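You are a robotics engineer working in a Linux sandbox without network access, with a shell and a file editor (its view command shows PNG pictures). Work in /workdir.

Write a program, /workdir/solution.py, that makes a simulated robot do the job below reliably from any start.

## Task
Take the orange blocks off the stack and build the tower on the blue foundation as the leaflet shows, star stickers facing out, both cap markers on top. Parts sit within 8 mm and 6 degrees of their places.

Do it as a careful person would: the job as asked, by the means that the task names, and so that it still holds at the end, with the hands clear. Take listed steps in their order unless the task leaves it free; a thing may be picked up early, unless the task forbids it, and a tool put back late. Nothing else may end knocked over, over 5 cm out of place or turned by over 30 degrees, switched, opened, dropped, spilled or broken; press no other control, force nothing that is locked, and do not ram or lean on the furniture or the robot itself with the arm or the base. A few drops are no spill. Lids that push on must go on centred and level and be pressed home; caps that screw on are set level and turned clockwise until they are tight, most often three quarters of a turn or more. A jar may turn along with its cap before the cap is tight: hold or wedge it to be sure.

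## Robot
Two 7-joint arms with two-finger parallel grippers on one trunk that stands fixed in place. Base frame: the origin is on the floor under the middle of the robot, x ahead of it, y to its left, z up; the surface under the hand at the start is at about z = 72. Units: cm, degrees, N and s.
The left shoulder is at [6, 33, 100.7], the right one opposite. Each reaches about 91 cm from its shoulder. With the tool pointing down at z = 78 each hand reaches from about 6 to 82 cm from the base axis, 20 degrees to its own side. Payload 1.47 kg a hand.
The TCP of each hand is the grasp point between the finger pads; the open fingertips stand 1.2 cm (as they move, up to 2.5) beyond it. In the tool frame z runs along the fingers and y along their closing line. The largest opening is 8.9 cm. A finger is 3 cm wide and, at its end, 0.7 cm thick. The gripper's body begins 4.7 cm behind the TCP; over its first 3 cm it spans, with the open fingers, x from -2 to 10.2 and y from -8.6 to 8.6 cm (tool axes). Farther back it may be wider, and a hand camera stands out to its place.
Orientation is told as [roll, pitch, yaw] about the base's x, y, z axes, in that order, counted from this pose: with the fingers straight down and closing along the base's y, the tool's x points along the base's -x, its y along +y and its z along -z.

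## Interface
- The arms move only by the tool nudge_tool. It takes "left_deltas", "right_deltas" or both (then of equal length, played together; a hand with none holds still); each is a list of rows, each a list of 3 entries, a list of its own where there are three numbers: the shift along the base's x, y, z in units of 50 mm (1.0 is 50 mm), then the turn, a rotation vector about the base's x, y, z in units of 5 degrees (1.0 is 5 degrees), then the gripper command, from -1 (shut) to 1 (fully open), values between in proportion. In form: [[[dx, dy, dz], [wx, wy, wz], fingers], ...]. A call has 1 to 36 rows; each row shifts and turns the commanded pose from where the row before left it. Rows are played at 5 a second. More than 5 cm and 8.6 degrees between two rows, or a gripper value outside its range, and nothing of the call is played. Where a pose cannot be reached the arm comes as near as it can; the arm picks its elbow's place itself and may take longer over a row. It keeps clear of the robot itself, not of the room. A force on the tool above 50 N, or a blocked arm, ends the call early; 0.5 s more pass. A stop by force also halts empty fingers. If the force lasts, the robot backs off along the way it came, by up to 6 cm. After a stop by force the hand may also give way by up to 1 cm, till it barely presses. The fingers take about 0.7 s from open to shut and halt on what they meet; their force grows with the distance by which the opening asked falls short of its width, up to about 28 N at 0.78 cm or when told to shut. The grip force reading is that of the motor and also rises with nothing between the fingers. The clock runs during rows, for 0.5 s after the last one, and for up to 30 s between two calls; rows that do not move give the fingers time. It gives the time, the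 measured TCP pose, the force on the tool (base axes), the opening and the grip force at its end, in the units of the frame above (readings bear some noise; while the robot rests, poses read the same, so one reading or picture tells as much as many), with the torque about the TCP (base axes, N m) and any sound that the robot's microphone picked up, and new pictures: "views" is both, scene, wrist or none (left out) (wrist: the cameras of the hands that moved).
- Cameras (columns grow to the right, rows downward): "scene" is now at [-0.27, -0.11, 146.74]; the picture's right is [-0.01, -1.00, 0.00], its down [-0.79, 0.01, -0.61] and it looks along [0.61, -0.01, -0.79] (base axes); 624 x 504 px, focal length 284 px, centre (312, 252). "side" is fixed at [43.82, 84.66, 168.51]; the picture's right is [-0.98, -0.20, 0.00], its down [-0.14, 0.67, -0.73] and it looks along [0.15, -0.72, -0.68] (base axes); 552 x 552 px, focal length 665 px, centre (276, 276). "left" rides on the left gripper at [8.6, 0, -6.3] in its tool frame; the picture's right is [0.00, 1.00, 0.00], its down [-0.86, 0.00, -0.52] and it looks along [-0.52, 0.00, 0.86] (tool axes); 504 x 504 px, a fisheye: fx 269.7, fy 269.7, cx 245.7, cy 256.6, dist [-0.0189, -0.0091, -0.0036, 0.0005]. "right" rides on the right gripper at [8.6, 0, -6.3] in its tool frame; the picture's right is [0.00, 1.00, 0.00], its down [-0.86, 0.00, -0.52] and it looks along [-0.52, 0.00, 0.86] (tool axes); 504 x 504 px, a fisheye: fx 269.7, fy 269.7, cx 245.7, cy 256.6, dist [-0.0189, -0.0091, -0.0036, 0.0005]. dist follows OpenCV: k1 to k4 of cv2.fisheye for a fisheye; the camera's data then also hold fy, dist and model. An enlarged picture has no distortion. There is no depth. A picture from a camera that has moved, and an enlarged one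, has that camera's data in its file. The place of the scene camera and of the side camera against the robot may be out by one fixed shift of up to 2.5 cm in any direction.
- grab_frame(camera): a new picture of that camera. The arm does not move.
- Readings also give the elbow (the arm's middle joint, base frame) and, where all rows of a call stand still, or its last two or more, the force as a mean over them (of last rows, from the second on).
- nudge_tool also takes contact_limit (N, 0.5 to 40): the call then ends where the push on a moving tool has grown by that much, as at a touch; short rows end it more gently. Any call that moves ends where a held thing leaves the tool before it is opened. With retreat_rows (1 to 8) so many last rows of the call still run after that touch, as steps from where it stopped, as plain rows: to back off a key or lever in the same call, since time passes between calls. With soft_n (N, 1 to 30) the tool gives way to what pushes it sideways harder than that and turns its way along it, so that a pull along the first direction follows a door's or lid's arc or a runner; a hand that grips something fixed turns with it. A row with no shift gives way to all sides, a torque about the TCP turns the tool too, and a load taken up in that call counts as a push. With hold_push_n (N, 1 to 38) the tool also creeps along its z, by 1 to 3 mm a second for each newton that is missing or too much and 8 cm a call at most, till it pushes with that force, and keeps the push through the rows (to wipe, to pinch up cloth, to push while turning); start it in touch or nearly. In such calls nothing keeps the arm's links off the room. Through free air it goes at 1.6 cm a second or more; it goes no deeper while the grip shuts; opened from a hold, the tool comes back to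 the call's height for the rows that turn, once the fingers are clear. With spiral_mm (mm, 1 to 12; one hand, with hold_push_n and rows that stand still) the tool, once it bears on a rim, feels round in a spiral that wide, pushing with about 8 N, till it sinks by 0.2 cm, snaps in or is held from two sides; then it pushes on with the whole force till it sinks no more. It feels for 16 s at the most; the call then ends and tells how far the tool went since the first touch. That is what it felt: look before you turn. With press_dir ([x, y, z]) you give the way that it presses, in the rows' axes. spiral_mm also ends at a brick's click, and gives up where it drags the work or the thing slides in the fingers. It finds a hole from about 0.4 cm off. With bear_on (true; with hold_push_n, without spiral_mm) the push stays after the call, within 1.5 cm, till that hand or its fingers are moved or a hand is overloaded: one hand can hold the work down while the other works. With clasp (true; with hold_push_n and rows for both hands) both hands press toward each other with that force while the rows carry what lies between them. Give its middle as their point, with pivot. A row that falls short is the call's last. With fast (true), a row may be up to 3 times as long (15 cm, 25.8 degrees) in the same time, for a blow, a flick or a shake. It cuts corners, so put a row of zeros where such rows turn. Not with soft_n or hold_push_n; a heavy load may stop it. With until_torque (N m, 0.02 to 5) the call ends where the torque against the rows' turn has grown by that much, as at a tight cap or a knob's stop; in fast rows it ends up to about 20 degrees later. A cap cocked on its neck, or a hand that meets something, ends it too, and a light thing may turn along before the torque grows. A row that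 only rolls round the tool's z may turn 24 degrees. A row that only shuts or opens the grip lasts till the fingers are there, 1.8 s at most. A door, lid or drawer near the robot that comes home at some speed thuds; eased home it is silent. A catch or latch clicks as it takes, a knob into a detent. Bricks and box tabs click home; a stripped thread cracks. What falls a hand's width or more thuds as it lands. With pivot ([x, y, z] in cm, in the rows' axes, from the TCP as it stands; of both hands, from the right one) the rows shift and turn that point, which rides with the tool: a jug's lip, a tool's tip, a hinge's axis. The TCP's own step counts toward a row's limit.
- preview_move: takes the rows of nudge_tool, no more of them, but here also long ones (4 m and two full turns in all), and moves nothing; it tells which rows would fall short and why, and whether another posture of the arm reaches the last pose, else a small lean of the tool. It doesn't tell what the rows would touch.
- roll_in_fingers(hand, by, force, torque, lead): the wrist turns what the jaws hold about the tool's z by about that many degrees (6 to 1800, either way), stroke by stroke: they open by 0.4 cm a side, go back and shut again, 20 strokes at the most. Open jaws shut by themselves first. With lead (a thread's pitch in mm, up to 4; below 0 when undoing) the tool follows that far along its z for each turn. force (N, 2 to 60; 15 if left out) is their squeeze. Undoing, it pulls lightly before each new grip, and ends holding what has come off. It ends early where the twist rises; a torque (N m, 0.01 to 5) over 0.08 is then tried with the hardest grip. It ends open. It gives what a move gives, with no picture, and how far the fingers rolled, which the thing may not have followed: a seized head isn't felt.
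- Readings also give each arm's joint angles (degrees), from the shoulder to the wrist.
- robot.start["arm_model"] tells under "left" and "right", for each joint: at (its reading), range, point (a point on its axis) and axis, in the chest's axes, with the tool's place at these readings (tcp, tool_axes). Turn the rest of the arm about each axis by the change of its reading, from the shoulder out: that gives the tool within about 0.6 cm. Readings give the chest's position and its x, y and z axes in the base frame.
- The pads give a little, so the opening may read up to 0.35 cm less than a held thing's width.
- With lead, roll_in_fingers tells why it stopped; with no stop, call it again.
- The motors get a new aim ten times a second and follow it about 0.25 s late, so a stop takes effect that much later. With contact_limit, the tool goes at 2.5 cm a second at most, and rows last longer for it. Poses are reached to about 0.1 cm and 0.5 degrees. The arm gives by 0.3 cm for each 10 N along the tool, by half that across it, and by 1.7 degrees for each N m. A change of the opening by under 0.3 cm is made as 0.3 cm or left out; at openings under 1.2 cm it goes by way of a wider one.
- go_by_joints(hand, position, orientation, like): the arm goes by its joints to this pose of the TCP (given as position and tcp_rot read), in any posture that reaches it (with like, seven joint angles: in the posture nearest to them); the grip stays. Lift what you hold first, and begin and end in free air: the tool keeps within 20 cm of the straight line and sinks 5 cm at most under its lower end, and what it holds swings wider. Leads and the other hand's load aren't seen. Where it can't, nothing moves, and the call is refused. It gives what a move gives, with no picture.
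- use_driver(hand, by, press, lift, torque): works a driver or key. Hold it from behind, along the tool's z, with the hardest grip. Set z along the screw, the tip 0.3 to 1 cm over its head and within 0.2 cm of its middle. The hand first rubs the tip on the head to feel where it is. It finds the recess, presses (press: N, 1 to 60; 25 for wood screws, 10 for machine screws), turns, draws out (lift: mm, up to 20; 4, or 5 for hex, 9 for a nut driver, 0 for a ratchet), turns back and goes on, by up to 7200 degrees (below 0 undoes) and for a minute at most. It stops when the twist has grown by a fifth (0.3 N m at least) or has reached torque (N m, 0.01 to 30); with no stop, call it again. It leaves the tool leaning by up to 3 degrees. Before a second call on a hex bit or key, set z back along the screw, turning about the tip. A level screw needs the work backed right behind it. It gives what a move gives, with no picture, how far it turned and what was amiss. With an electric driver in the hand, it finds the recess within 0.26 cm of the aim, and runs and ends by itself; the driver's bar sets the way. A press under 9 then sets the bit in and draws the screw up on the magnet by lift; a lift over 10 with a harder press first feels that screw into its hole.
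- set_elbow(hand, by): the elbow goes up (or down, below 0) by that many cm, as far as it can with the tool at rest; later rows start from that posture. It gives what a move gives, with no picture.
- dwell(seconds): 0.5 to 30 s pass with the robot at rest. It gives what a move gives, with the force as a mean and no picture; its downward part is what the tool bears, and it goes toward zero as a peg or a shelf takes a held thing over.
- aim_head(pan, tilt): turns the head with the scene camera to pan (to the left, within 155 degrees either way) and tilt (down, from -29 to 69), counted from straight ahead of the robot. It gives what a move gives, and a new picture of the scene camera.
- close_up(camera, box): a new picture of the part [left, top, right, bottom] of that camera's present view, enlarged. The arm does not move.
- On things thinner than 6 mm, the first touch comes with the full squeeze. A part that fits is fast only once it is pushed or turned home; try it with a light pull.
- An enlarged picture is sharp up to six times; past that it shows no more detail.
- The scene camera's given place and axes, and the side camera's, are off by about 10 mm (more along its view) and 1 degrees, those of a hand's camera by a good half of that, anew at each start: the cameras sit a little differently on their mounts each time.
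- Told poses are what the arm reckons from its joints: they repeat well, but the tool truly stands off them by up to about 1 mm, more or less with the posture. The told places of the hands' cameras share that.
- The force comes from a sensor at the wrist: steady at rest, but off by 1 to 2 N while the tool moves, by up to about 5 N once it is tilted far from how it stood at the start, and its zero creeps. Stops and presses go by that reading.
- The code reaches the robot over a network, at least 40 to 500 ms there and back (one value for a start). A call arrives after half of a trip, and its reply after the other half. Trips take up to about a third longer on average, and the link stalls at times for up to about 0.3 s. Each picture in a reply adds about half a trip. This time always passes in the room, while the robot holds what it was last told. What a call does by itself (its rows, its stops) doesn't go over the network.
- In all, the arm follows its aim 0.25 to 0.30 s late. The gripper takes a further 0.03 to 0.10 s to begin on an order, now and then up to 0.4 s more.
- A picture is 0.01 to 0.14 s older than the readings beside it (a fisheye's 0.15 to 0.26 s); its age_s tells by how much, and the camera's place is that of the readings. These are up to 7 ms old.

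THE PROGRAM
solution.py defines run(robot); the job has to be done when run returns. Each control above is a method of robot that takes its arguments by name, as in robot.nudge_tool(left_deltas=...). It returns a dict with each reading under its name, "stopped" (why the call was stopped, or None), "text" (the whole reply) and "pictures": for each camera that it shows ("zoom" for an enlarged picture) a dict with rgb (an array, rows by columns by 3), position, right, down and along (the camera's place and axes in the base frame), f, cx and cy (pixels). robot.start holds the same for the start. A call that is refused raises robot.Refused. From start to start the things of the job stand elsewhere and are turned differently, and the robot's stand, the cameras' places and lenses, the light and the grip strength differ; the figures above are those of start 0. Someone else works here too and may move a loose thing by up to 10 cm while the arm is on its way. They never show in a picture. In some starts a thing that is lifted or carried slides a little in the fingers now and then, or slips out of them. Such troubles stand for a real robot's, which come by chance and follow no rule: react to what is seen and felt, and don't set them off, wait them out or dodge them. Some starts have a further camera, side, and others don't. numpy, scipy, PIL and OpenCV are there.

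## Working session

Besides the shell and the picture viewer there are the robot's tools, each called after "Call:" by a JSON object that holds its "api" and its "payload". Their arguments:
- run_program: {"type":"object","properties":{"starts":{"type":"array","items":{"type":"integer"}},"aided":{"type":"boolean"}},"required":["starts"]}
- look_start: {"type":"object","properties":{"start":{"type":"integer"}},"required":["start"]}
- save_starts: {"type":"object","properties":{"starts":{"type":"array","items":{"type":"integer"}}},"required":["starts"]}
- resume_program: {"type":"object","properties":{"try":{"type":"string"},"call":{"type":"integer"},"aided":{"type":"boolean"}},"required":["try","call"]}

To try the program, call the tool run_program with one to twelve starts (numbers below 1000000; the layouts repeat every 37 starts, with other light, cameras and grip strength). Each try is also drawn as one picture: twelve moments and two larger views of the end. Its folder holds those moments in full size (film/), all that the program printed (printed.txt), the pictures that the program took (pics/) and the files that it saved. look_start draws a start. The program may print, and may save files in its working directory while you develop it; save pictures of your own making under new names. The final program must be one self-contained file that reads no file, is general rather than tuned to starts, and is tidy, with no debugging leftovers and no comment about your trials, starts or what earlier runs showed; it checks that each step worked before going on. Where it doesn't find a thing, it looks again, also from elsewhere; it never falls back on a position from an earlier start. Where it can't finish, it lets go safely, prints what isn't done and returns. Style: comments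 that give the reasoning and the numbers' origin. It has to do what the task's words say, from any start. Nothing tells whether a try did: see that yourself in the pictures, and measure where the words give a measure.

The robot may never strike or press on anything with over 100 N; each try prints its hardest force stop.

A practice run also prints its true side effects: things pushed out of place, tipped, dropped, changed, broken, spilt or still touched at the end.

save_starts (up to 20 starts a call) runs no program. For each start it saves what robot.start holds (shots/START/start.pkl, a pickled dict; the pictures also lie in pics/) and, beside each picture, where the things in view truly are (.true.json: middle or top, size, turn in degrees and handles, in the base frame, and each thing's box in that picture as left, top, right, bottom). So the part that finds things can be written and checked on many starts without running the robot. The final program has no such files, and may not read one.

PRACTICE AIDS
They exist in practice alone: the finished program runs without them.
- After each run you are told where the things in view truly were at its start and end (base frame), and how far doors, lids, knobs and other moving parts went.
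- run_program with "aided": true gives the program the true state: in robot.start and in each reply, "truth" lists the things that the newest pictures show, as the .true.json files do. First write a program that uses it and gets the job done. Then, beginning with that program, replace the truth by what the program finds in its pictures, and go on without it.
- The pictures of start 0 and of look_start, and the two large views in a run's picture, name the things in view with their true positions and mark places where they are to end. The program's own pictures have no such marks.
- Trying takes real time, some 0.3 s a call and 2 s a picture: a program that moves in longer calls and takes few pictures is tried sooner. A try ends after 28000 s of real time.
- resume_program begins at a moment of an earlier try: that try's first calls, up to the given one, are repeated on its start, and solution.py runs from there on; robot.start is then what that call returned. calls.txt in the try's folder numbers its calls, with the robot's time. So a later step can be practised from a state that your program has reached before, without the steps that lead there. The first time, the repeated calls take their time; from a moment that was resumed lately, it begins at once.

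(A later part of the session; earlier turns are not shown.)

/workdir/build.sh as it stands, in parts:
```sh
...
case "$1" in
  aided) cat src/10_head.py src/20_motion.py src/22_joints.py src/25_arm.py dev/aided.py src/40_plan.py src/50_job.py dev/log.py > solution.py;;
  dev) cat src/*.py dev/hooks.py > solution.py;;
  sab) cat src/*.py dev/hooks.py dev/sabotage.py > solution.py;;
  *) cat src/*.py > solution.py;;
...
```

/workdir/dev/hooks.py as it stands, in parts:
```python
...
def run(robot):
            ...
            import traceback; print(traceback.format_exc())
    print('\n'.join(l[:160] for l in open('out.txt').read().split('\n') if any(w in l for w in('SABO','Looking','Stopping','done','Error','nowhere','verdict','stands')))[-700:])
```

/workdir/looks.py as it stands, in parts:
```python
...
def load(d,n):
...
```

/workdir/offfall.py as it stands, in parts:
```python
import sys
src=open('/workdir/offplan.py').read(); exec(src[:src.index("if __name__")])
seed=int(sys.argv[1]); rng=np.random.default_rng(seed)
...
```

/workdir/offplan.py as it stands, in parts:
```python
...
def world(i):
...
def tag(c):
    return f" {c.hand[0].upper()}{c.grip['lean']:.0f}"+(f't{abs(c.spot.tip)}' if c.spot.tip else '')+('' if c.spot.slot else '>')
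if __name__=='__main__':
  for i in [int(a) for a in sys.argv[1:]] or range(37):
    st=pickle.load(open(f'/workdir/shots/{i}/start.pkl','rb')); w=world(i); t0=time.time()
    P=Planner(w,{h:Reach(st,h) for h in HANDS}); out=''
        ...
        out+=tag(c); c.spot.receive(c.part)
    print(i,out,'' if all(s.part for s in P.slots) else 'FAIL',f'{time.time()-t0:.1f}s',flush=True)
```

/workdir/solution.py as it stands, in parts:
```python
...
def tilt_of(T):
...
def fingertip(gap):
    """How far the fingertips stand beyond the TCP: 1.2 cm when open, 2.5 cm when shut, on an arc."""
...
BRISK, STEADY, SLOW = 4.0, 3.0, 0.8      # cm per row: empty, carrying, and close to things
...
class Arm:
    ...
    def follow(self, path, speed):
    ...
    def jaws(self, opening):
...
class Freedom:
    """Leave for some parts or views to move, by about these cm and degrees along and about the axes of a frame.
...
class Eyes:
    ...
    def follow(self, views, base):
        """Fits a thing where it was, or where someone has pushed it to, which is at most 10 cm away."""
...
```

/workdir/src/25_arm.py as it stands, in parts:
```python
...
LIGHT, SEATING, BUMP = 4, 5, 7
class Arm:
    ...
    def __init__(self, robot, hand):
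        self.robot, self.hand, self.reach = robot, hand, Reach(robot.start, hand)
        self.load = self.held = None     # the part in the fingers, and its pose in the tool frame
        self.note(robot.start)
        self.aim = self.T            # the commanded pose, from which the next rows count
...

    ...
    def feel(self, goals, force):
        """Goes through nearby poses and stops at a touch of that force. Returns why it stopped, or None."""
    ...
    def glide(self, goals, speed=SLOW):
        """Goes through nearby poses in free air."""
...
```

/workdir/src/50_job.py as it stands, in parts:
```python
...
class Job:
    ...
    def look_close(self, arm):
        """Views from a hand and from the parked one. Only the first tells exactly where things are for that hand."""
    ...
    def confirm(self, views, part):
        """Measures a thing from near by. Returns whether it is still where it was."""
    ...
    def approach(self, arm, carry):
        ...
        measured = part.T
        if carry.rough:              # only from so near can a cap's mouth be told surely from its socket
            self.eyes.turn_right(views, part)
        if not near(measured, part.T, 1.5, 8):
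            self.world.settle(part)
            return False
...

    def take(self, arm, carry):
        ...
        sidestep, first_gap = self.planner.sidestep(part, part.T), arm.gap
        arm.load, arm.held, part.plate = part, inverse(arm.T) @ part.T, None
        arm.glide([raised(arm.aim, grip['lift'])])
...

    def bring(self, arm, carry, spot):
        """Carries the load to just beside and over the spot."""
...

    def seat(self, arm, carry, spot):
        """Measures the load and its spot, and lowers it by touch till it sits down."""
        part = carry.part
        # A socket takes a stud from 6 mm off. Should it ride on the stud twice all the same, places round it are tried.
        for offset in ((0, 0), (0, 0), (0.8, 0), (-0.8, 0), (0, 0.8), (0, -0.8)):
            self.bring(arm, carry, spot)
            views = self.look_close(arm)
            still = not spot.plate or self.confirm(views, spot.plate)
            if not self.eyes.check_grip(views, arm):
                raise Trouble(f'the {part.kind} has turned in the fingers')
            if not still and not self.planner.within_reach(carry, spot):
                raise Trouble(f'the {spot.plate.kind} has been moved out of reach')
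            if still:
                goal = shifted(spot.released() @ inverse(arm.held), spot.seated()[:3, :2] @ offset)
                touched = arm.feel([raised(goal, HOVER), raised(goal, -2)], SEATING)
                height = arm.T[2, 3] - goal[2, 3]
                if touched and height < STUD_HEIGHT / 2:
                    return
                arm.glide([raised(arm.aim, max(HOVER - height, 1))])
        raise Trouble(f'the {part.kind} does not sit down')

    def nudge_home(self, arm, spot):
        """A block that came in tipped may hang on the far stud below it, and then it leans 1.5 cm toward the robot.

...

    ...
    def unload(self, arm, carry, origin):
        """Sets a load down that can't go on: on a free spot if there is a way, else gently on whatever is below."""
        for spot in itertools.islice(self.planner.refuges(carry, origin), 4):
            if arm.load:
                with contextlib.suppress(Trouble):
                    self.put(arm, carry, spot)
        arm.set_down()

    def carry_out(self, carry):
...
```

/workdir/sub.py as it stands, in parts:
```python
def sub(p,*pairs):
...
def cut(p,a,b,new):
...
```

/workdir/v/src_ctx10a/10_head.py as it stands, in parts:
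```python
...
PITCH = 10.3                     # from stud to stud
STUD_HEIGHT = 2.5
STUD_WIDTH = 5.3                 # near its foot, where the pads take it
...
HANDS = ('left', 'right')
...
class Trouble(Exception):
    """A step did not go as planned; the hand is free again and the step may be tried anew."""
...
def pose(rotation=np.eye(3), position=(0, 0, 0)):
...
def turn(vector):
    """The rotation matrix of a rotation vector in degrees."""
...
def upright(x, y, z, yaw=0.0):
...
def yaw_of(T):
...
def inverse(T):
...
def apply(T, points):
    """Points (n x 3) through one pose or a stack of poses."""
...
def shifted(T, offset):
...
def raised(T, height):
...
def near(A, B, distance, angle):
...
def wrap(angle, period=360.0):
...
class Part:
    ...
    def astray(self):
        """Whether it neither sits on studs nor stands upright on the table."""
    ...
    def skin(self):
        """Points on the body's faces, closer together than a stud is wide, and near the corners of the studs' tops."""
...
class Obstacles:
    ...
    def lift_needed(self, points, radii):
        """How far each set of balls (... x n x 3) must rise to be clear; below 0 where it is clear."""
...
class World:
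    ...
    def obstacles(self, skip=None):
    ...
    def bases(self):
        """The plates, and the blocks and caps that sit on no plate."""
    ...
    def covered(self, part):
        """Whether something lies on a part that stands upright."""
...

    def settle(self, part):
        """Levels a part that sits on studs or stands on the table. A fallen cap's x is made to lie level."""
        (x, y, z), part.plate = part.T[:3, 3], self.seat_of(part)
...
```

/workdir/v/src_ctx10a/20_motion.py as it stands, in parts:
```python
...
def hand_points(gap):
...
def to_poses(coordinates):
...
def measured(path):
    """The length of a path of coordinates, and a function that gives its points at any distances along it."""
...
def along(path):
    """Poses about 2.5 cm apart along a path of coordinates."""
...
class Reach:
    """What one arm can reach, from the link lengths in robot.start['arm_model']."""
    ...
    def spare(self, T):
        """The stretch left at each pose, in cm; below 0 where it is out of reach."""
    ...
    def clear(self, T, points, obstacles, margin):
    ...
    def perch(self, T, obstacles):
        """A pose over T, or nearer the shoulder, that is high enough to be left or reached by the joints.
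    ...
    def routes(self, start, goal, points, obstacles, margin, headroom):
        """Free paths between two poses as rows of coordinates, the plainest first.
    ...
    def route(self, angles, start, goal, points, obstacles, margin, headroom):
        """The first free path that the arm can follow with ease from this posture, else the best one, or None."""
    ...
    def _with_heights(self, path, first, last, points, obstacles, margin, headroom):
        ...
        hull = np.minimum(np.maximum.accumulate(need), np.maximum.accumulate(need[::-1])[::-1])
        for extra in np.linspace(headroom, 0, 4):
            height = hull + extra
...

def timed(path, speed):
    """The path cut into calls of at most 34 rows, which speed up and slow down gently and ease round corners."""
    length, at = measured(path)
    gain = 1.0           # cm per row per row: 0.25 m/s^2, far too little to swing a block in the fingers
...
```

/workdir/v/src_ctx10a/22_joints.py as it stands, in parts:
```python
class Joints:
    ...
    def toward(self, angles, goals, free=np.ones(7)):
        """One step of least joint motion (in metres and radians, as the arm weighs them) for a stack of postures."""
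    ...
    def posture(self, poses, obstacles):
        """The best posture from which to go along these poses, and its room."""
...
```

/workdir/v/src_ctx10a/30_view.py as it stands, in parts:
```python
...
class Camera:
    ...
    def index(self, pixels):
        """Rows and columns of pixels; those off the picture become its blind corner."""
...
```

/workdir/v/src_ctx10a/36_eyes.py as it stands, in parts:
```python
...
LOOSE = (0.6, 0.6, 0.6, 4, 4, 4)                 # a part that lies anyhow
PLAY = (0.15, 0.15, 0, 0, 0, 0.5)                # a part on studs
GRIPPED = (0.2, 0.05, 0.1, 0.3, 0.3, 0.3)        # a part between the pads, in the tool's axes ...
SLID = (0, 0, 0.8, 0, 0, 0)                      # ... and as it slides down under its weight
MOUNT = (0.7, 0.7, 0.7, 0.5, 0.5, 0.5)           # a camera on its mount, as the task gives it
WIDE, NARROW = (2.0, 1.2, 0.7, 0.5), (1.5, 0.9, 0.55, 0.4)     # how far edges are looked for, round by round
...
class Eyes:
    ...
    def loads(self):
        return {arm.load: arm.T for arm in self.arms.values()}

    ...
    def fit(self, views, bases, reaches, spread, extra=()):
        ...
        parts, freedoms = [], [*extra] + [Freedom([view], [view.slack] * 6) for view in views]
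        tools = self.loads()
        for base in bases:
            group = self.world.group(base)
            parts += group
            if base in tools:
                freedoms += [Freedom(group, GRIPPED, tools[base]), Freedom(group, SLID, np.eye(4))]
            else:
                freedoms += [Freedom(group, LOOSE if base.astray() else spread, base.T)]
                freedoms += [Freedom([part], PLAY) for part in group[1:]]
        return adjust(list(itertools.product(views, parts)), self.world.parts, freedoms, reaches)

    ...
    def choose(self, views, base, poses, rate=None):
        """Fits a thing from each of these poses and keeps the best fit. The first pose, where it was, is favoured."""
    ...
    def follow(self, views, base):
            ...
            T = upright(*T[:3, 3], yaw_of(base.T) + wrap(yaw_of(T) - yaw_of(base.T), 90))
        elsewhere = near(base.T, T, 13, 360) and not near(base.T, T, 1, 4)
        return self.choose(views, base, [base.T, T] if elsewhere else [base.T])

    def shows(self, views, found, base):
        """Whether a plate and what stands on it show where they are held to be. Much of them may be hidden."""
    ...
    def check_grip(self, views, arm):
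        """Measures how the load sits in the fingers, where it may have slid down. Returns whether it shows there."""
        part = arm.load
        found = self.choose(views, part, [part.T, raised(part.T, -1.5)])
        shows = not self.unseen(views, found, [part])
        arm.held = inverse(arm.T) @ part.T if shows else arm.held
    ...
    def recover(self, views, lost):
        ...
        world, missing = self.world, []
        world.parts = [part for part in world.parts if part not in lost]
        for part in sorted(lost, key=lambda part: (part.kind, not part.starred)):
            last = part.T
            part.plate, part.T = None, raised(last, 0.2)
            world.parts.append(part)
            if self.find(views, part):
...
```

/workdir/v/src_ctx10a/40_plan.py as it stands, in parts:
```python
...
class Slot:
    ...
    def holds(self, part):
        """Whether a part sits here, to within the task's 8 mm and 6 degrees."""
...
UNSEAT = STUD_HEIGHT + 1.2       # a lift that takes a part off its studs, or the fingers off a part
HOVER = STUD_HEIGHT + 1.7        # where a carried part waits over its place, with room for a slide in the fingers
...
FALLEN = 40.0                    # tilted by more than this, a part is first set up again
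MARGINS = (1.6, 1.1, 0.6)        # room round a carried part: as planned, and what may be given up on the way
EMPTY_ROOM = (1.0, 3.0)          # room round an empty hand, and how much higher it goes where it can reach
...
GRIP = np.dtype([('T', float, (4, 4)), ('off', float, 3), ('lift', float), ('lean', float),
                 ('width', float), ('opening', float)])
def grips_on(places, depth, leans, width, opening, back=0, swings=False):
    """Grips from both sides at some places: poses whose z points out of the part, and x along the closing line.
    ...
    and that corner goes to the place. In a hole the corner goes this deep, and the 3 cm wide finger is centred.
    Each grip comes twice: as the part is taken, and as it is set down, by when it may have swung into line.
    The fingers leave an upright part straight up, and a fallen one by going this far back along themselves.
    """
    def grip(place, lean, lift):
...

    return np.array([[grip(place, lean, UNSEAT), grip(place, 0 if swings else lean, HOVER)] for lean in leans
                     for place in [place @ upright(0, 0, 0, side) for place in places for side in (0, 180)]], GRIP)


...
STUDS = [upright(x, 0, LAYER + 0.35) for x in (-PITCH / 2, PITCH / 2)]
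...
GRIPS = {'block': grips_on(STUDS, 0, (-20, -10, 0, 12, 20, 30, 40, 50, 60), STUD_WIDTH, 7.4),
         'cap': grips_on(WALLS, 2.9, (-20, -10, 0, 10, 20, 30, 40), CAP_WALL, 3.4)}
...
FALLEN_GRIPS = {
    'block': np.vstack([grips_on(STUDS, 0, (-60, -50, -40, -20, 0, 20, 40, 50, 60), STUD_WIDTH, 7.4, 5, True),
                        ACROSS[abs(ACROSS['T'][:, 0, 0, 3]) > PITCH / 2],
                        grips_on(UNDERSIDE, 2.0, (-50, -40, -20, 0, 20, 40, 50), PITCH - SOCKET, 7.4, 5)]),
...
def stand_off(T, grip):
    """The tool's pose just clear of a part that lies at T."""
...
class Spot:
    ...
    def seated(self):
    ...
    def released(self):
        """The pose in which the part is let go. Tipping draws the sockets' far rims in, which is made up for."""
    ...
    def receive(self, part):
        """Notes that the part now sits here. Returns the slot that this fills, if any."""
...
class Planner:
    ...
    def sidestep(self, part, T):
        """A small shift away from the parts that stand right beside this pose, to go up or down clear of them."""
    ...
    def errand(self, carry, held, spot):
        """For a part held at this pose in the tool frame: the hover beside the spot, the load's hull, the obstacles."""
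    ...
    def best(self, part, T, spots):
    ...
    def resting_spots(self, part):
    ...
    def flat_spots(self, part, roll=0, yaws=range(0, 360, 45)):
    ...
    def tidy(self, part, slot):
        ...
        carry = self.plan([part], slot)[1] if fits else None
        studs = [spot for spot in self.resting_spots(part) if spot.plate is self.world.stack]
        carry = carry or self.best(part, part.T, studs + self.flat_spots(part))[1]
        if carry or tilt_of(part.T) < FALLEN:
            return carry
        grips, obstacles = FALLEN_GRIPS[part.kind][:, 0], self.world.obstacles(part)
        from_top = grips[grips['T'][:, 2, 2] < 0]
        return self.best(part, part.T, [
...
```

View /workdir/v/m.png

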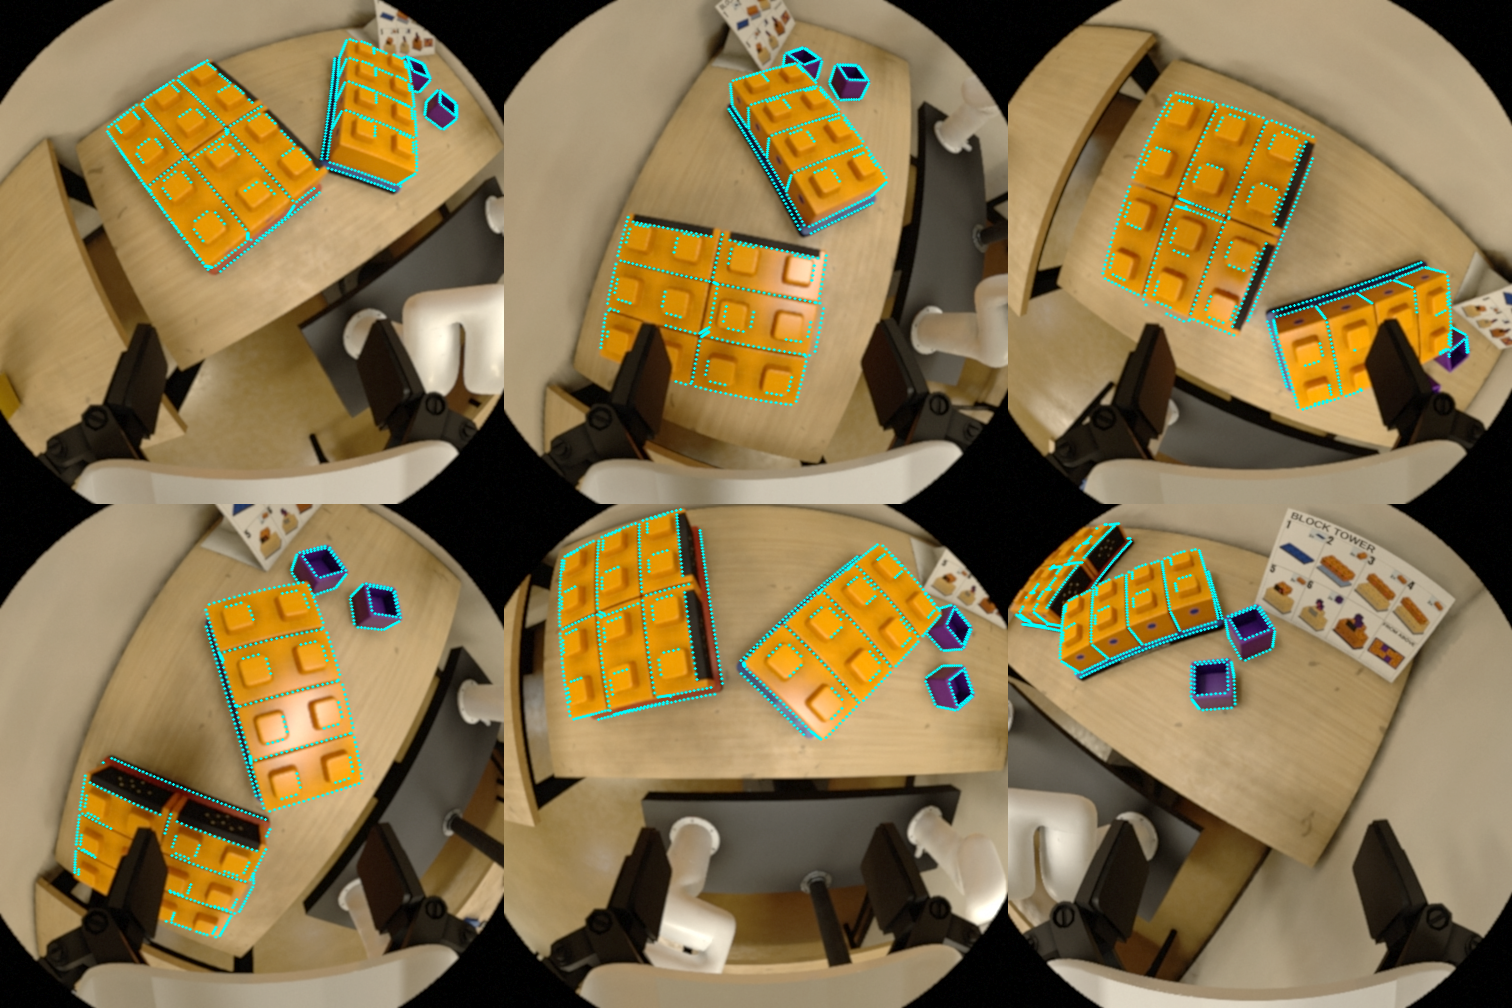

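```bash
cd /workdir && export OMP_NUM_THREADS=1 && cat > t62.py <<'E'
"""clearance under carried parts over all planned carries"""
import sys
src=open('/workdir/offplan.py').read(); exec(src[:src.index("if __name__")])
for i in [int(a) for a in sys.argv[1:]] or range(37):
    st=pickle.load(open(f'/workdir/shots/{i}/start.pkl','rb')); w=world(i); t0=time.time()
    P=Planner(w,{h:Reach(st,h) for h in HANDS}); out=''; low=0
    for n in range(30):
        c=P.next_carry()
        if c is None: break
        R=P.reach[c.hand]; held=inverse(c.hold['T']); hover,hull,o=P.errand(c,held,c.spot); grasp=c.part.T@c.grip['T']
        lifted=shifted(grasp,P.sidestep(c.part,c.part.T)+(0,0,c.grip['lift'])); ang=c.posture[None]
        way=next(R.routes(R.perch(grasp,w.obstacles()),stand_off(c.part.T,c.grip),hand_points(c.grip['opening']),w.obstacles(),*EMPTY_ROOM))
        for T in np.vstack([along(way),[grasp,lifted]]):
            for _ in range(3): ang=R.joints.toward(ang,T)
        path=next((p for p in (R.route(ang[0],lifted,hover,hull,o,m,1.5) for m in MARGINS) if p is not None),None)
        out+=tag(c)
        if path is None: out+='(NOPATH)'
        else:
            L,at=measured(path); s=np.arange(0,L,1.0); C=at(s); T=to_poses(C)@held
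            gap=-o.lift_needed(apply(T,c.part.skin()),0.05); move=np.r_[np.linalg.norm(np.diff(C[:,:2],axis=0),axis=1),0]
            far=(np.linalg.norm(C[:,:2]-C[0,:2],axis=1)>1.5)&(np.linalg.norm(C[:,:2]-C[-1,:2],axis=1)>1.5)
            k=(move*far*(gap<2.3)).sum(); low+=k
            if k>0: out+=f'({k:.0f}@{gap[far].min():.1f})'
        c.spot.receive(c.part)
    print(i,f'low {low:.0f}',out,'' if all(s.part for s in P.slots) else 'FAIL',f'{time.time()-t0:.1f}s',flush=True)
E
(python3 t62.py $(seq 0 18) > v/t62a.txt 2>&1 &) ; python3 t62.py $(seq 19 36) > v/t62b.txt 2>&1; sleep 20; cat v/t62a.txt v/t62b.txt
```

```text
0 low 41  R50 L30 L0(41@1.5) L0 L60 R20 L50 L0 L50 L40 R20 R40  31.4s
1 low 0  R50 L40 L12 L0 L60 R30 L40 L0 L50 L30 R30 R40  27.7s
2 low 27  R12 L30 L0 L0 R0(27@1.5) L0 R30 L20 R0 R0 R0 R0  9.4s
3 low 0  L40 L20 L0 L0 R30 L0 R50 L0 L30 L50 R20 L30  9.8s
4 low 80  L0 L0 L30(32@1.5) L50 R20 L30 L30 L0(30@1.5) R0 R30(17@1.5) R0 R0  11.1s
5 low 0  R50 L50 L30 L0 R40t16 L30 L60 L12 L60 L50 R40 R30  58.1s
6 low 0  L0 L0 L20 L50 L50 L12 L30 L0 R12 L50 R30 L30  9.9s
7 low 43  L0 L0 L0 L0 L0 L0 L0 L0 L0 L0(29@1.5) R0 R40(14@1.5)  7.4s
8 low 20  R30 R0 R12 L0 R0 R0 R20 L20 R0(20@2.0) R0 R30 R0  14.8s
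9 low 0  L0 L0 L0 L0 L0 L0 L0 L0 L0 L0 R0 R20  10.3s
10 low 82  R0(59@2.0) R30 L20 L0 R0 L20 R20 L0 R0 R20 R0 R0(23@1.5)  11.0s
11 low 19  L20 L0 L0 L0 R30 L12 L0 L0 R0 L20(19@1.5) R20 R0  8.4s
12 low 37  L50 L20 L0 L0 R50 L0 R50 L0(37@1.5) R20 L0> L40 R30 L30  16.2s
19 low 0  R0 L20 L0 L0 R0 R12 L30 L0 R0 R30 R0 R0  8.2s
20 low 15  R40 L40 L20 L0 R40 L30 L50 L0 L50 L40(15@1.5) R40 R0  8.0s
21 low 69  L20 L0 L0 L0 L0 L0 L0(40@2.0) L0 L0 L0(29@2.0) L20 R0  12.5s
22 low 12  L0 L0 L0 L0 L0 L20 L0 L0 R0 L0(12@1.5) R0 R0  7.9s
23 low 0  L30 L0 L0 L0 L40 L0 L20 L0 R0 L12 R30 R0  8.2s
24 low 0  R20 L30 L0 L0 R12 L30 L30 L0 R0 L30 R20 R0  10.3s
25 low 59  R50 L40 L20(26@1.5) L0 R50t8 L0 R50t4 L20(33@1.5) R40 L0> R50 R40 R40  67.6s
26 low 4  L30 L0 L0 L0 L30 L0 L50 L0 R0 L0 R20 R10(4@2.0)  7.0s
27 low 57  L20 L0 L0 L0 L0 L0 L30(31@1.5) L0 L0 L20(26@2.0) L20 R30  12.9s
28 low 0  L40 L12 L0 L0 R30 L0 L50 L0 L20 L40 R0 R0  10.1s
29 low 14  L0 L0 L0 L0 L0 L20 L0 L0 R0 L12(14@1.5) R0 R0  7.8s
30 low 55  L40 L12 L0 L0 R30 L0 L50(32@2.0) L0 L20 L40(23@2.0) R0 R0  8.8s
31 low 39  L40 L20 L0 L0 R40 L0 R50 L0(39@2.0) R0 L20 R30 L20  10.2s
32 low 74  R20 L20 L0 L0 R0(36@1.5) L20(26@2.0) L20 L0 R0 L30(12@2.0) R20 R0  8.2s
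33 low 0  R30 R20 L20 L0 R12 R12 R50 L0 R0 R20 R30 R20  14.7s
34 low 30  R0 L0 L0 L0 R0 L0(30@1.5) L0 L0 R0 L0 R0 R0  9.1s
35 low 68  L0 L0 L0 L20 L0 L0 L0 L30(43@1.5) L0 L12(26@1.5) R0 R0  12.4s
36 low 84  R40 L20 L0 L0 R30 L0 R40 L0(38@2.0) L40 L50(46@1.5) R30 R20  12.0s
```

```bash
cd /workdir && export OMP_NUM_THREADS=1 && pkill -f t62.py; python3 - <<'E'
from sub import sub,cut
cut('src/20_motion.py',"        for extra in np.linspace(headroom, 0, 4):","\n\ndef timed(",
'''        lowest = np.maximum(hull, min(first, last))
        # Ramps in place of the steps, and the headroom, are added at each point as far as the arm reaches there.
        distance = abs(np.subtract.outer(*[np.arange(len(path))] * 2))
        wanted = np.maximum((hull + headroom - 3.0 * distance).max(1), lowest)
        heights = np.minimum(lowest + np.arange(0, 12, 0.4)[:, None], wanted)
        trials = shifted([T] * len(heights), (heights - path[:, 2])[..., None] * (0, 0, 1))
        height = np.where(self.spare(trials) > 0.3, heights, lowest).max(0)
        out = np.vstack([path[:1], path, path[-1:]])
        out[:, 2] = np.r_[first, max(height[0], first), height[1:-1], max(height[-1], last), last]
        T = to_poses(out[1:-1])
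        fine = (self.spare(T) >= -0.2).all() and self.clear(T, points, obstacles, margin - 0.3).all()
        return out if fine else None
''')
E
sed -n '/def _with_heights/,/^def timed/p' src/20_motion.py
(python3 t62.py $(seq 0 17) > v/t62a.txt 2>&1 &) ; python3 t62.py $(seq 18 36) > v/t62b.txt 2>&1; sleep 60; cat v/t62a.txt v/t62b.txt
```

```text
    def _with_heights(self, path, first, last, points, obstacles, margin, headroom):
        """A way over the ground, given the heights that keep it clear and in reach; None if there are none."""
        T = to_poses(path)
        if (abs(self.wrist(T)[1]) < self.ROLL_GAP).any():
            return None
        need = path[:, 2] + obstacles.lift_needed(*self.balls(T, points, margin))
        need = ndimage.maximum_filter1d(need, 3)          # covers what lies between two samples
        need[[0, -1]] = np.maximum(need[[0, -1]], (first - headroom, last - headroom))
        # Rise once and sink once, with no dips between.
        hull = np.minimum(np.maximum.accumulate(need), np.maximum.accumulate(need[::-1])[::-1])
        lowest = np.maximum(hull, min(first, last))
        # Ramps in place of the steps, and the headroom, are added at each point as far as the arm reaches there.
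        distance = abs(np.subtract.outer(*[np.arange(len(path))] * 2))
        wanted = np.maximum((hull + headroom - 3.0 * distance).max(1), lowest)
        heights = np.minimum(lowest + np.arange(0, 12, 0.4)[:, None], wanted)
        trials = shifted([T] * len(heights), (heights - path[:, 2])[..., None] * (0, 0, 1))
        height = np.where(self.spare(trials) > 0.3, heights, lowest).max(0)
        out = np.vstack([path[:1], path, path[-1:]])
        out[:, 2] = np.r_[first, max(height[0], first), height[1:-1], max(height[-1], last), last]
        T = to_poses(out[1:-1])
        fine = (self.spare(T) >= -0.2).all() and self.clear(T, points, obstacles, margin - 0.3).all()
        return out if fine else None


def timed(path, speed):
0 low 0  R50 L30 L0 L0 L60 R20 L50 L0 L50 L40 R20 R40  31.7s
1 low 0  R50 L40 L12 L0 L60 R30 L40 L0 L50 L30 R30 R40  27.3s
2 low 0  R12 L30 L0 L0 R0 L0 R30 L20 R0 R0 R0 R0  9.1s
3 low 0  L40 L20 L0 L0 R30 L0 R50 L0 L30 L50 R20 L30  9.9s
4 low 0  L0 L0 L30 L50 R20 L30 L30 L0 R0 R30 R0 R0  11.1s
5 low 0  R50 L50 L30 L0 R40t16 L30 L60 L12 L60 L50 R40 R30  61.2s
6 low 0  L0 L0 L20 L50 L50 L12 L30 L0 R12 L50 R30 L30  10.8s
7 low 0  L0 L0 L0 L0 L0 L0 L0 L0 L0 L0 R0 R40  8.1s
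8 low 0  R30 R0 R12 L0 R0 R0 R20 L20 R0 R0 R30 R0  15.2s
9 low 0  L0 L0 L0 L0 L0 L0 L0 L0 L0 L0 R0 R20  10.1s
10 low 1  R0 R30 L20 L0 R0 L20 R20 L0 R0 R20 R0 R0(1@2.2)  11.0s
11 low 0  L20 L0 L0 L0 R30 L12 L0 L0 R0 L20 R20 R0  8.2s
12 low 1  L50 L20 L0 L0 R50 L0 R50 L0(1@2.2) R20 L0> L40 R30 L30  15.8s
13 low 0  R0> R20 L30 L0 L0 R12 L20 R40 L0 R0 R40 R0 R0  33.1s
18 low 0  R40 L50 L30 L0 R30 L40 L50 L12 L50 L40 R40 R20  10.5s
19 low 0  R0 L20 L0 L0 R0 R12 L30 L0 R0 R30 R0 R0  8.4s
20 low 8  R40 L40 L20 L0 R40 L30 L50 L0 L50 L40(8@1.5) R40 R0  7.9s
21 low 1  L20 L0 L0 L0 L0 L0 L0 L0 L0 L0(1@2.1) L20 R0  13.1s
22 low 1  L0 L0 L0 L0 L0 L20 L0 L0 R0 L0(1@1.9) R0 R0  8.8s
23 low 0  L30 L0 L0 L0 L40 L0 L20 L0 R0 L12 R30 R0  8.7s
24 low 0  R20 L30 L0 L0 R12 L30 L30 L0 R0 L30 R20 R0  9.6s
25 low 4  R50 L40 L20(3@1.5) L0 R50t8 L0 R50t4 L20(2@1.8) R40 L0> R50 R40 R40  69.0s
26 low 0  L30 L0 L0 L0 L30 L0 L50 L0 R0 L0 R20 R10  7.9s
27 low 0  L20 L0 L0 L0 L0 L0 L30 L0 L0 L20 L20 R30  14.1s
28 low 0  L40 L12 L0 L0 R30 L0 L50 L0 L20 L40 R0 R0  10.9s
29 low 0  L0 L0 L0 L0 L0 L20 L0 L0 R0 L12 R0 R0  8.5s
30 low 0  L40 L12 L0 L0 R30 L0 L50 L0 L20 L40 R0 R0  8.4s
31 low 0  L40 L20 L0 L0 R40 L0 R50 L0 R0 L20 R30 L20  10.8s
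32 low 0  R20 L20 L0 L0 R0 L20 L20 L0 R0 L30 R20 R0  8.3s
33 low 0  R30 R20 L20 L0 R12 R12 R50 L0 R0 R20 R30 R20  14.1s
34 low 0  R0 L0 L0 L0 R0 L0 L0 L0 R0 L0 R0 R0  8.6s
35 low 1  L0 L0 L0 L20 L0 L0 L0 L30 L0 L12(1@1.8) R0 R0  11.6s
36 low 0  R40 L20 L0 L0 R30 L0 R40 L0 L40 L50 R30 R20  11.2s
```

```bash
cd /workdir && export OMP_NUM_THREADS=1 && pkill -f t62.py; python3 - <<'E'
from sub import sub,cut
sub('src/10_head.py',
("""    def settle(self, part):
""","""    def centre(self, part):
        \"\"\"Puts a part that sits on studs in the middle of its play, from where a fit finds it best.\"\"\"
        seat = inverse(part.plate.T) @ part.T
        x, y = seat[:2, 3] - wrap(seat[:2, 3], PITCH / 2)
        part.T = part.plate.T @ upright(x, y, seat[2, 3], yaw_of(seat) - wrap(yaw_of(seat), 90))

    def settle(self, part):
"""))
sub('src/25_arm.py',
("""        self.load = self.held = None     # the part in the fingers, and its pose in the tool frame
""","""        self.load = self.held = None     # the part in the fingers, and its pose in the tool frame ...
        self.swung = False               # ... which is only a guess if the part may have swung between the pads
"""))
sub('src/36_eyes.py',
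("""SLID = (0, 0, 0.8, 0, 0, 0)                      # ... and as it slides down under its weight
""","""SWUNG = (0.6, 0.1, 0.6, 1, 5, 1)                 # ... once it has swung about their closing line ...
SLID = (0, 0, 0.8, 0, 0, 0)                      # ... and as it slides down under its weight
"""),
("return {arm.load: arm.T for arm in self.arms.values()}","return {arm.load: arm for arm in self.arms.values()}"),
("""        tools = self.loads()
        for base in bases:
            group = self.world.group(base)
            parts += group
            if base in tools:
                freedoms += [Freedom(group, GRIPPED, tools[base]), Freedom(group, SLID, np.eye(4))]
            else:
                freedoms += [Freedom(group, LOOSE if base.astray() else spread, base.T)]
                freedoms += [Freedom([part], PLAY) for part in group[1:]]
""","""        for base in bases:
            group, arm = self.world.group(base), self.loads().get(base)
            parts += group
            if arm:
                freedoms += [Freedom(group, SWUNG if arm.swung else GRIPPED, arm.T), Freedom(group, SLID, np.eye(4))]
            else:
                freedoms += [Freedom(group, LOOSE if base.astray() else spread, base.T)]
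                freedoms += [Freedom([part], PLAY) for part in group[1:] if not self.world.covered(part)]
"""),
("""        elsewhere = near(base.T, T, 13, 360) and not near(base.T, T, 1, 4)
""","""        # Farther off, what seems to be this block or cap is rather another one; each plate has a colour of its own.
        elsewhere = (base.kind not in GRIPS or near(base.T, T, 13, 360)) and not near(base.T, T, 1, 4)
"""),
("""        \"\"\"Measures how the load sits in the fingers, where it may have slid down. Returns whether it shows there.\"\"\"
        part = arm.load
        found = self.choose(views, part, [part.T, raised(part.T, -1.5)])
""","""        \"\"\"Measures how the load sits in the fingers, where it may have slid or swung. Returns whether it shows.\"\"\"
        part, tips = arm.load, arm.T @ upright(0, 0, fingertip(arm.gap))
        swings = [tips @ pose(turn([0, angle, 0])) @ inverse(tips) @ part.T for angle in (12, -12, 24, -24, 36, -36)]
        found = self.choose(views, part, [part.T] + (swings if arm.swung else [raised(part.T, -1.5)]))
"""),
("""        world.parts = [part for part in world.parts if part not in lost]
        for base in world.bases():
""","""        world.parts = [part for part in world.parts if part not in lost]
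        for part in filter(lambda part: part.plate, world.parts):
            world.centre(part)
        for base in world.bases():
"""))
sub('src/40_plan.py',
("""    Each grip comes twice: as the part is taken, and as it is set down, by when it may have swung into line.
""","""    Each grip comes twice: as the part is taken, and as it is set down. By then a block that was taken lying has
    swung into line about that corner, but for some 10 degrees that the pads' friction holds.
"""),
("""    return np.array([[grip(place, lean, UNSEAT), grip(place, 0 if swings else lean, HOVER)] for lean in leans
                     for place in [place @ upright(0, 0, 0, side) for place in places for side in (0, 180)]], GRIP)
""","""    places = [place @ upright(0, 0, 0, side) for place in places for side in (0, 180)]
    return np.array([[grip(place, lean, UNSEAT), grip(place, np.clip(lean, -10, 10) if swings else lean, HOVER)]
                     for lean in leans for place in places], GRIP)
"""),
("""    'block': np.vstack([grips_on(STUDS, 0, (-60, -50, -40, -20, 0, 20, 40, 50, 60), STUD_WIDTH, 7.4, 5, True),
""","""    'block': np.vstack([grips_on(STUDS, 0, (-85, -72, -60, -45, -20, 0, 20, 45, 60, 72, 85), STUD_WIDTH, 7.4, 5, True),
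"""))
cut('src/50_job.py',"    def seat(self, arm, carry, spot):","    def nudge_home",
'''    def seat(self, arm, carry, spot):
        """Measures the load and its spot, and lowers it by touch till it sits down."""
        part = carry.part
        # A socket takes a stud from 6 mm off. Should it ride on the stud twice all the same, places round it are tried.
        for offset in ((0, 0), (0, 0), (0.8, 0), (-0.8, 0), (0, 0.8), (0, -0.8)):
            views = self.look_close(arm)
            still = not spot.plate or self.confirm(views, spot.plate)
            if not self.eyes.check_grip(views, arm) and (spot.plate or not arm.swung):
                raise Trouble(f'the {part.kind} has turned in the fingers')
            if still:
                goal = shifted(spot.released() @ inverse(arm.held), spot.seated()[:3, :2] @ offset)
                touched = arm.feel([raised(goal, HOVER), raised(goal, -2)], SEATING)
                height = arm.T[2, 3] - goal[2, 3]
                if touched and (height < STUD_HEIGHT / 2 or not spot.plate):
                    return
                arm.glide([raised(arm.aim, max(HOVER - height, 1))])
            elif self.planner.within_reach(carry, spot):
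                self.bring(arm, carry, spot)
            else:
                raise Trouble(f'the {spot.plate.kind} has been moved out of reach')
        raise Trouble(f'the {part.kind} does not sit down')

''')
sub('src/50_job.py',
("""        if carry.rough:
            self.bring(arm, carry, spot)
            arm.feel([spot.released() @ carry.hold['T']], LIGHT)
""","""        self.bring(arm, carry, spot)
        if spot.roll:
            arm.feel([spot.released() @ carry.hold['T']], LIGHT)
"""),
("arm.load, arm.held, part.plate = part, inverse(arm.T) @ part.T, None","arm.load, arm.held, arm.swung, part.plate = part, inverse(arm.T) @ part.T, carry.rough, None"))
E
./build.sh; awk 'length>120' solution.py; grep -n "loads()" solution.py; python3 t61.py 023_start428 35 44 | tail -15;  python3 t39.py 023_start427:107 023_start423:205
```

```text
1179:            group, arm = self.world.group(base), self.loads().get(base)
1212:        unlikely = 0 if base in self.loads() else world.unlikely(base)
   cap [ 46.32 -32.56  72.  ] [ 0.02 -0.06  0.   -0.93  0.    0.  ] None
missing [] 8.423781633377075
   block [52.25 32.29 75.  ] [-0.05 -0.01  0.05 -0.04  0.    0.  ] stack
   block [50.81 42.32 75.  ] [ 0.01 -0.28  0.05 -0.1   0.    0.  ] stack
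   block [49.38 52.64 75.  ] [ 0.08 -0.16  0.05  0.02  0.    0.  ] stack
   block [72.63 35.19 75.  ] [-0.07 -0.11  0.05  0.06  0.    0.  ] stack
   block [71.17 45.16 75.  ] [-0.03 -0.34  0.05 -0.05  0.    0.  ] stack
   block [69.7  55.59 75.  ] [-0.1  -0.11  0.05  0.16  0.    0.  ] stack
   block [ 65.73 -12.54  75.  ] [-0.07 -0.04  0.05  0.18  0.    0.  ] foundation
   block [50.95  1.77 75.  ] [ 0.05 -0.13  0.05 -0.33  0.    0.  ] foundation
   block [58.29 -5.42 75.  ] [-0.01 -0.12  0.05 -0.56  0.    0.  ] foundation
   block [43.73  9.04 75.  ] [ 0.03 -0.06  0.05  0.01  0.    0.  ] foundation
   foundation [54.59 -1.54 72.  ] [-0.01 -0.04 -0.05 -0.27  0.    0.  ] None
   cap [ 62.08 -32.61  72.  ] [-0.02 -0.01  0.   -0.48  0.    0.  ] None
   cap [ 46.32 -32.59  72.  ] [ 0.02 -0.09  0.   -0.56  0.    0.  ] None
023_start427:107 block [66.64 12.99 79.09] top faces [ 0.02 -0.84  0.53] x [ 1.    0.02 -0.  ] table spots 102 129
   left [30 20 18 16  2  2  2] [(-85, np.float64(5.3)), (-85, np.float64(5.3))]
   right [30 14 14 14  0  0  0] []
  -> ('left', np.float64(-85.0), np.float64(5.3), array([69.32, 23.5 , 75.  ]), np.float64(8.537736462515939e-07)) 0s
023_start423:205 block [23.84 11.85 78.15] top faces [-0.94  0.32  0.11] x [ 0.32  0.95 -0.05] table spots 88 82
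   left [24  4  4  4  0  0  0] []
   right [24 24 24 24 18 18 18] [(-85, np.float64(5.3)), (-85, np.float64(5.3)), (-72, np.float64(5.3)), (-72, np.float64(5.3)), (-60, np.float64(5.3)), (-60, np.float64(5.3)), (-45, np.float64(5.3)), (-45, np.float64(5.3)), (-20, np.float64(5.3)), (-20, np.float64(5.3)), (45, np.float64(5.3)), (45, np.float64(5.3)), (60, np.float64(5.3)), (60, np.float64(5.3)), (72, np.float64(5.3)), (72, np.float64(5.3)), (85, np.float64(5.3)), (85, np.float64(5.3))]
  -> ('right', np.float64(45.0), np.float64(5.3), array([48.37,  0.34, 85.2 ]), np.float64(8.537736462515939e-07)) 1s
```

```bash
cd /workdir && export OMP_NUM_THREADS=1 && python3 - <<'E'
from sub import sub,cut
sub('src/50_job.py',
('''        """Sets a load down that can't go on: on a free spot if there is a way, else gently on whatever is below."""
        for spot in itertools.islice(self.planner.refuges(carry, origin), 4):
''','''        """Sets a load down that can't go on: on a free spot if there is a way, else gently on whatever is below.

        One that has been knocked round in the fingers is not carried any farther, as it could sweep things along.
        """
        spots = self.planner.refuges(carry, origin) if self.eyes.check_grip(self.look_close(arm), arm) else ()
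        for spot in itertools.islice(spots, 4):
'''))
sub('src/40_plan.py',
("""        studs = [spot for spot in self.resting_spots(part) if spot.plate is self.world.stack]
        carry = carry or self.best(part, part.T, studs + self.flat_spots(part))[1]
        if carry or tilt_of(part.T) < FALLEN:
            return carry
""","""        studs = [spot for spot in self.resting_spots(part) if spot.plate is self.world.stack]
        for spots in (self.flat_spots(part), studs):         # the table forgives more than studs do
            carry = carry or self.best(part, part.T, spots)[1]
        if carry or tilt_of(part.T) < FALLEN:
            return carry
"""))
open('dev/sabotage.py','w').write('''
# ---- sabotage: lets go of some loads early on their way
_bring=Job.bring
class _S: rng=None; done=set()
def _bring2(s,arm,carry,spot):
    if _S.rng is None: _S.rng=np.random.default_rng(int(abs(s.world.foundation.T[0,3])*1000))
    kind=carry.part.kind
    if spot.slot and carry.part not in _S.done:
        _S.done.add(carry.part)
        if _S.rng.uniform()<0.4:
            hover,hull,obstacles=s.planner.errand(carry,arm.held,spot)
            path=arm.reach.route(arm.angles,arm.aim,hover,hull,obstacles,1.6,1.5)
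            if path is not None:
                length,at=measured(path); d=min(_S.rng.uniform(3,22),.6*length)
                arm.follow(at(np.linspace(0,d,40)),STEADY)
                print(f'SABOTAGE {kind} at',carry.part.T[:3,3].round(1),f'after {d:.0f}'); arm.load=None; arm.jaws(carry.hold['opening'])
                raise Trouble('sabotage')
    return _bring(s,arm,carry,spot)
Job.bring=_bring2
''')
sub('dev/hooks.py',("""if any(w in l for w in('SABO','Looking','Stopping','done','Error','nowhere','verdict','stands')))[-700:])""",
"""if any(w in l for w in('Looking','Stopping','done','Error','nowhere','verdict','stands')) and 'sabot' not in l)[-600:])"""))
E
./build.sh; awk 'length>120' solution.py; timeout 550 python3 mock0.py 2 | tail -3; ./build.sh sab
```

```text
2 ['The tower stands as the leaflet shows.'] t 571 calls 217 looks 132
```

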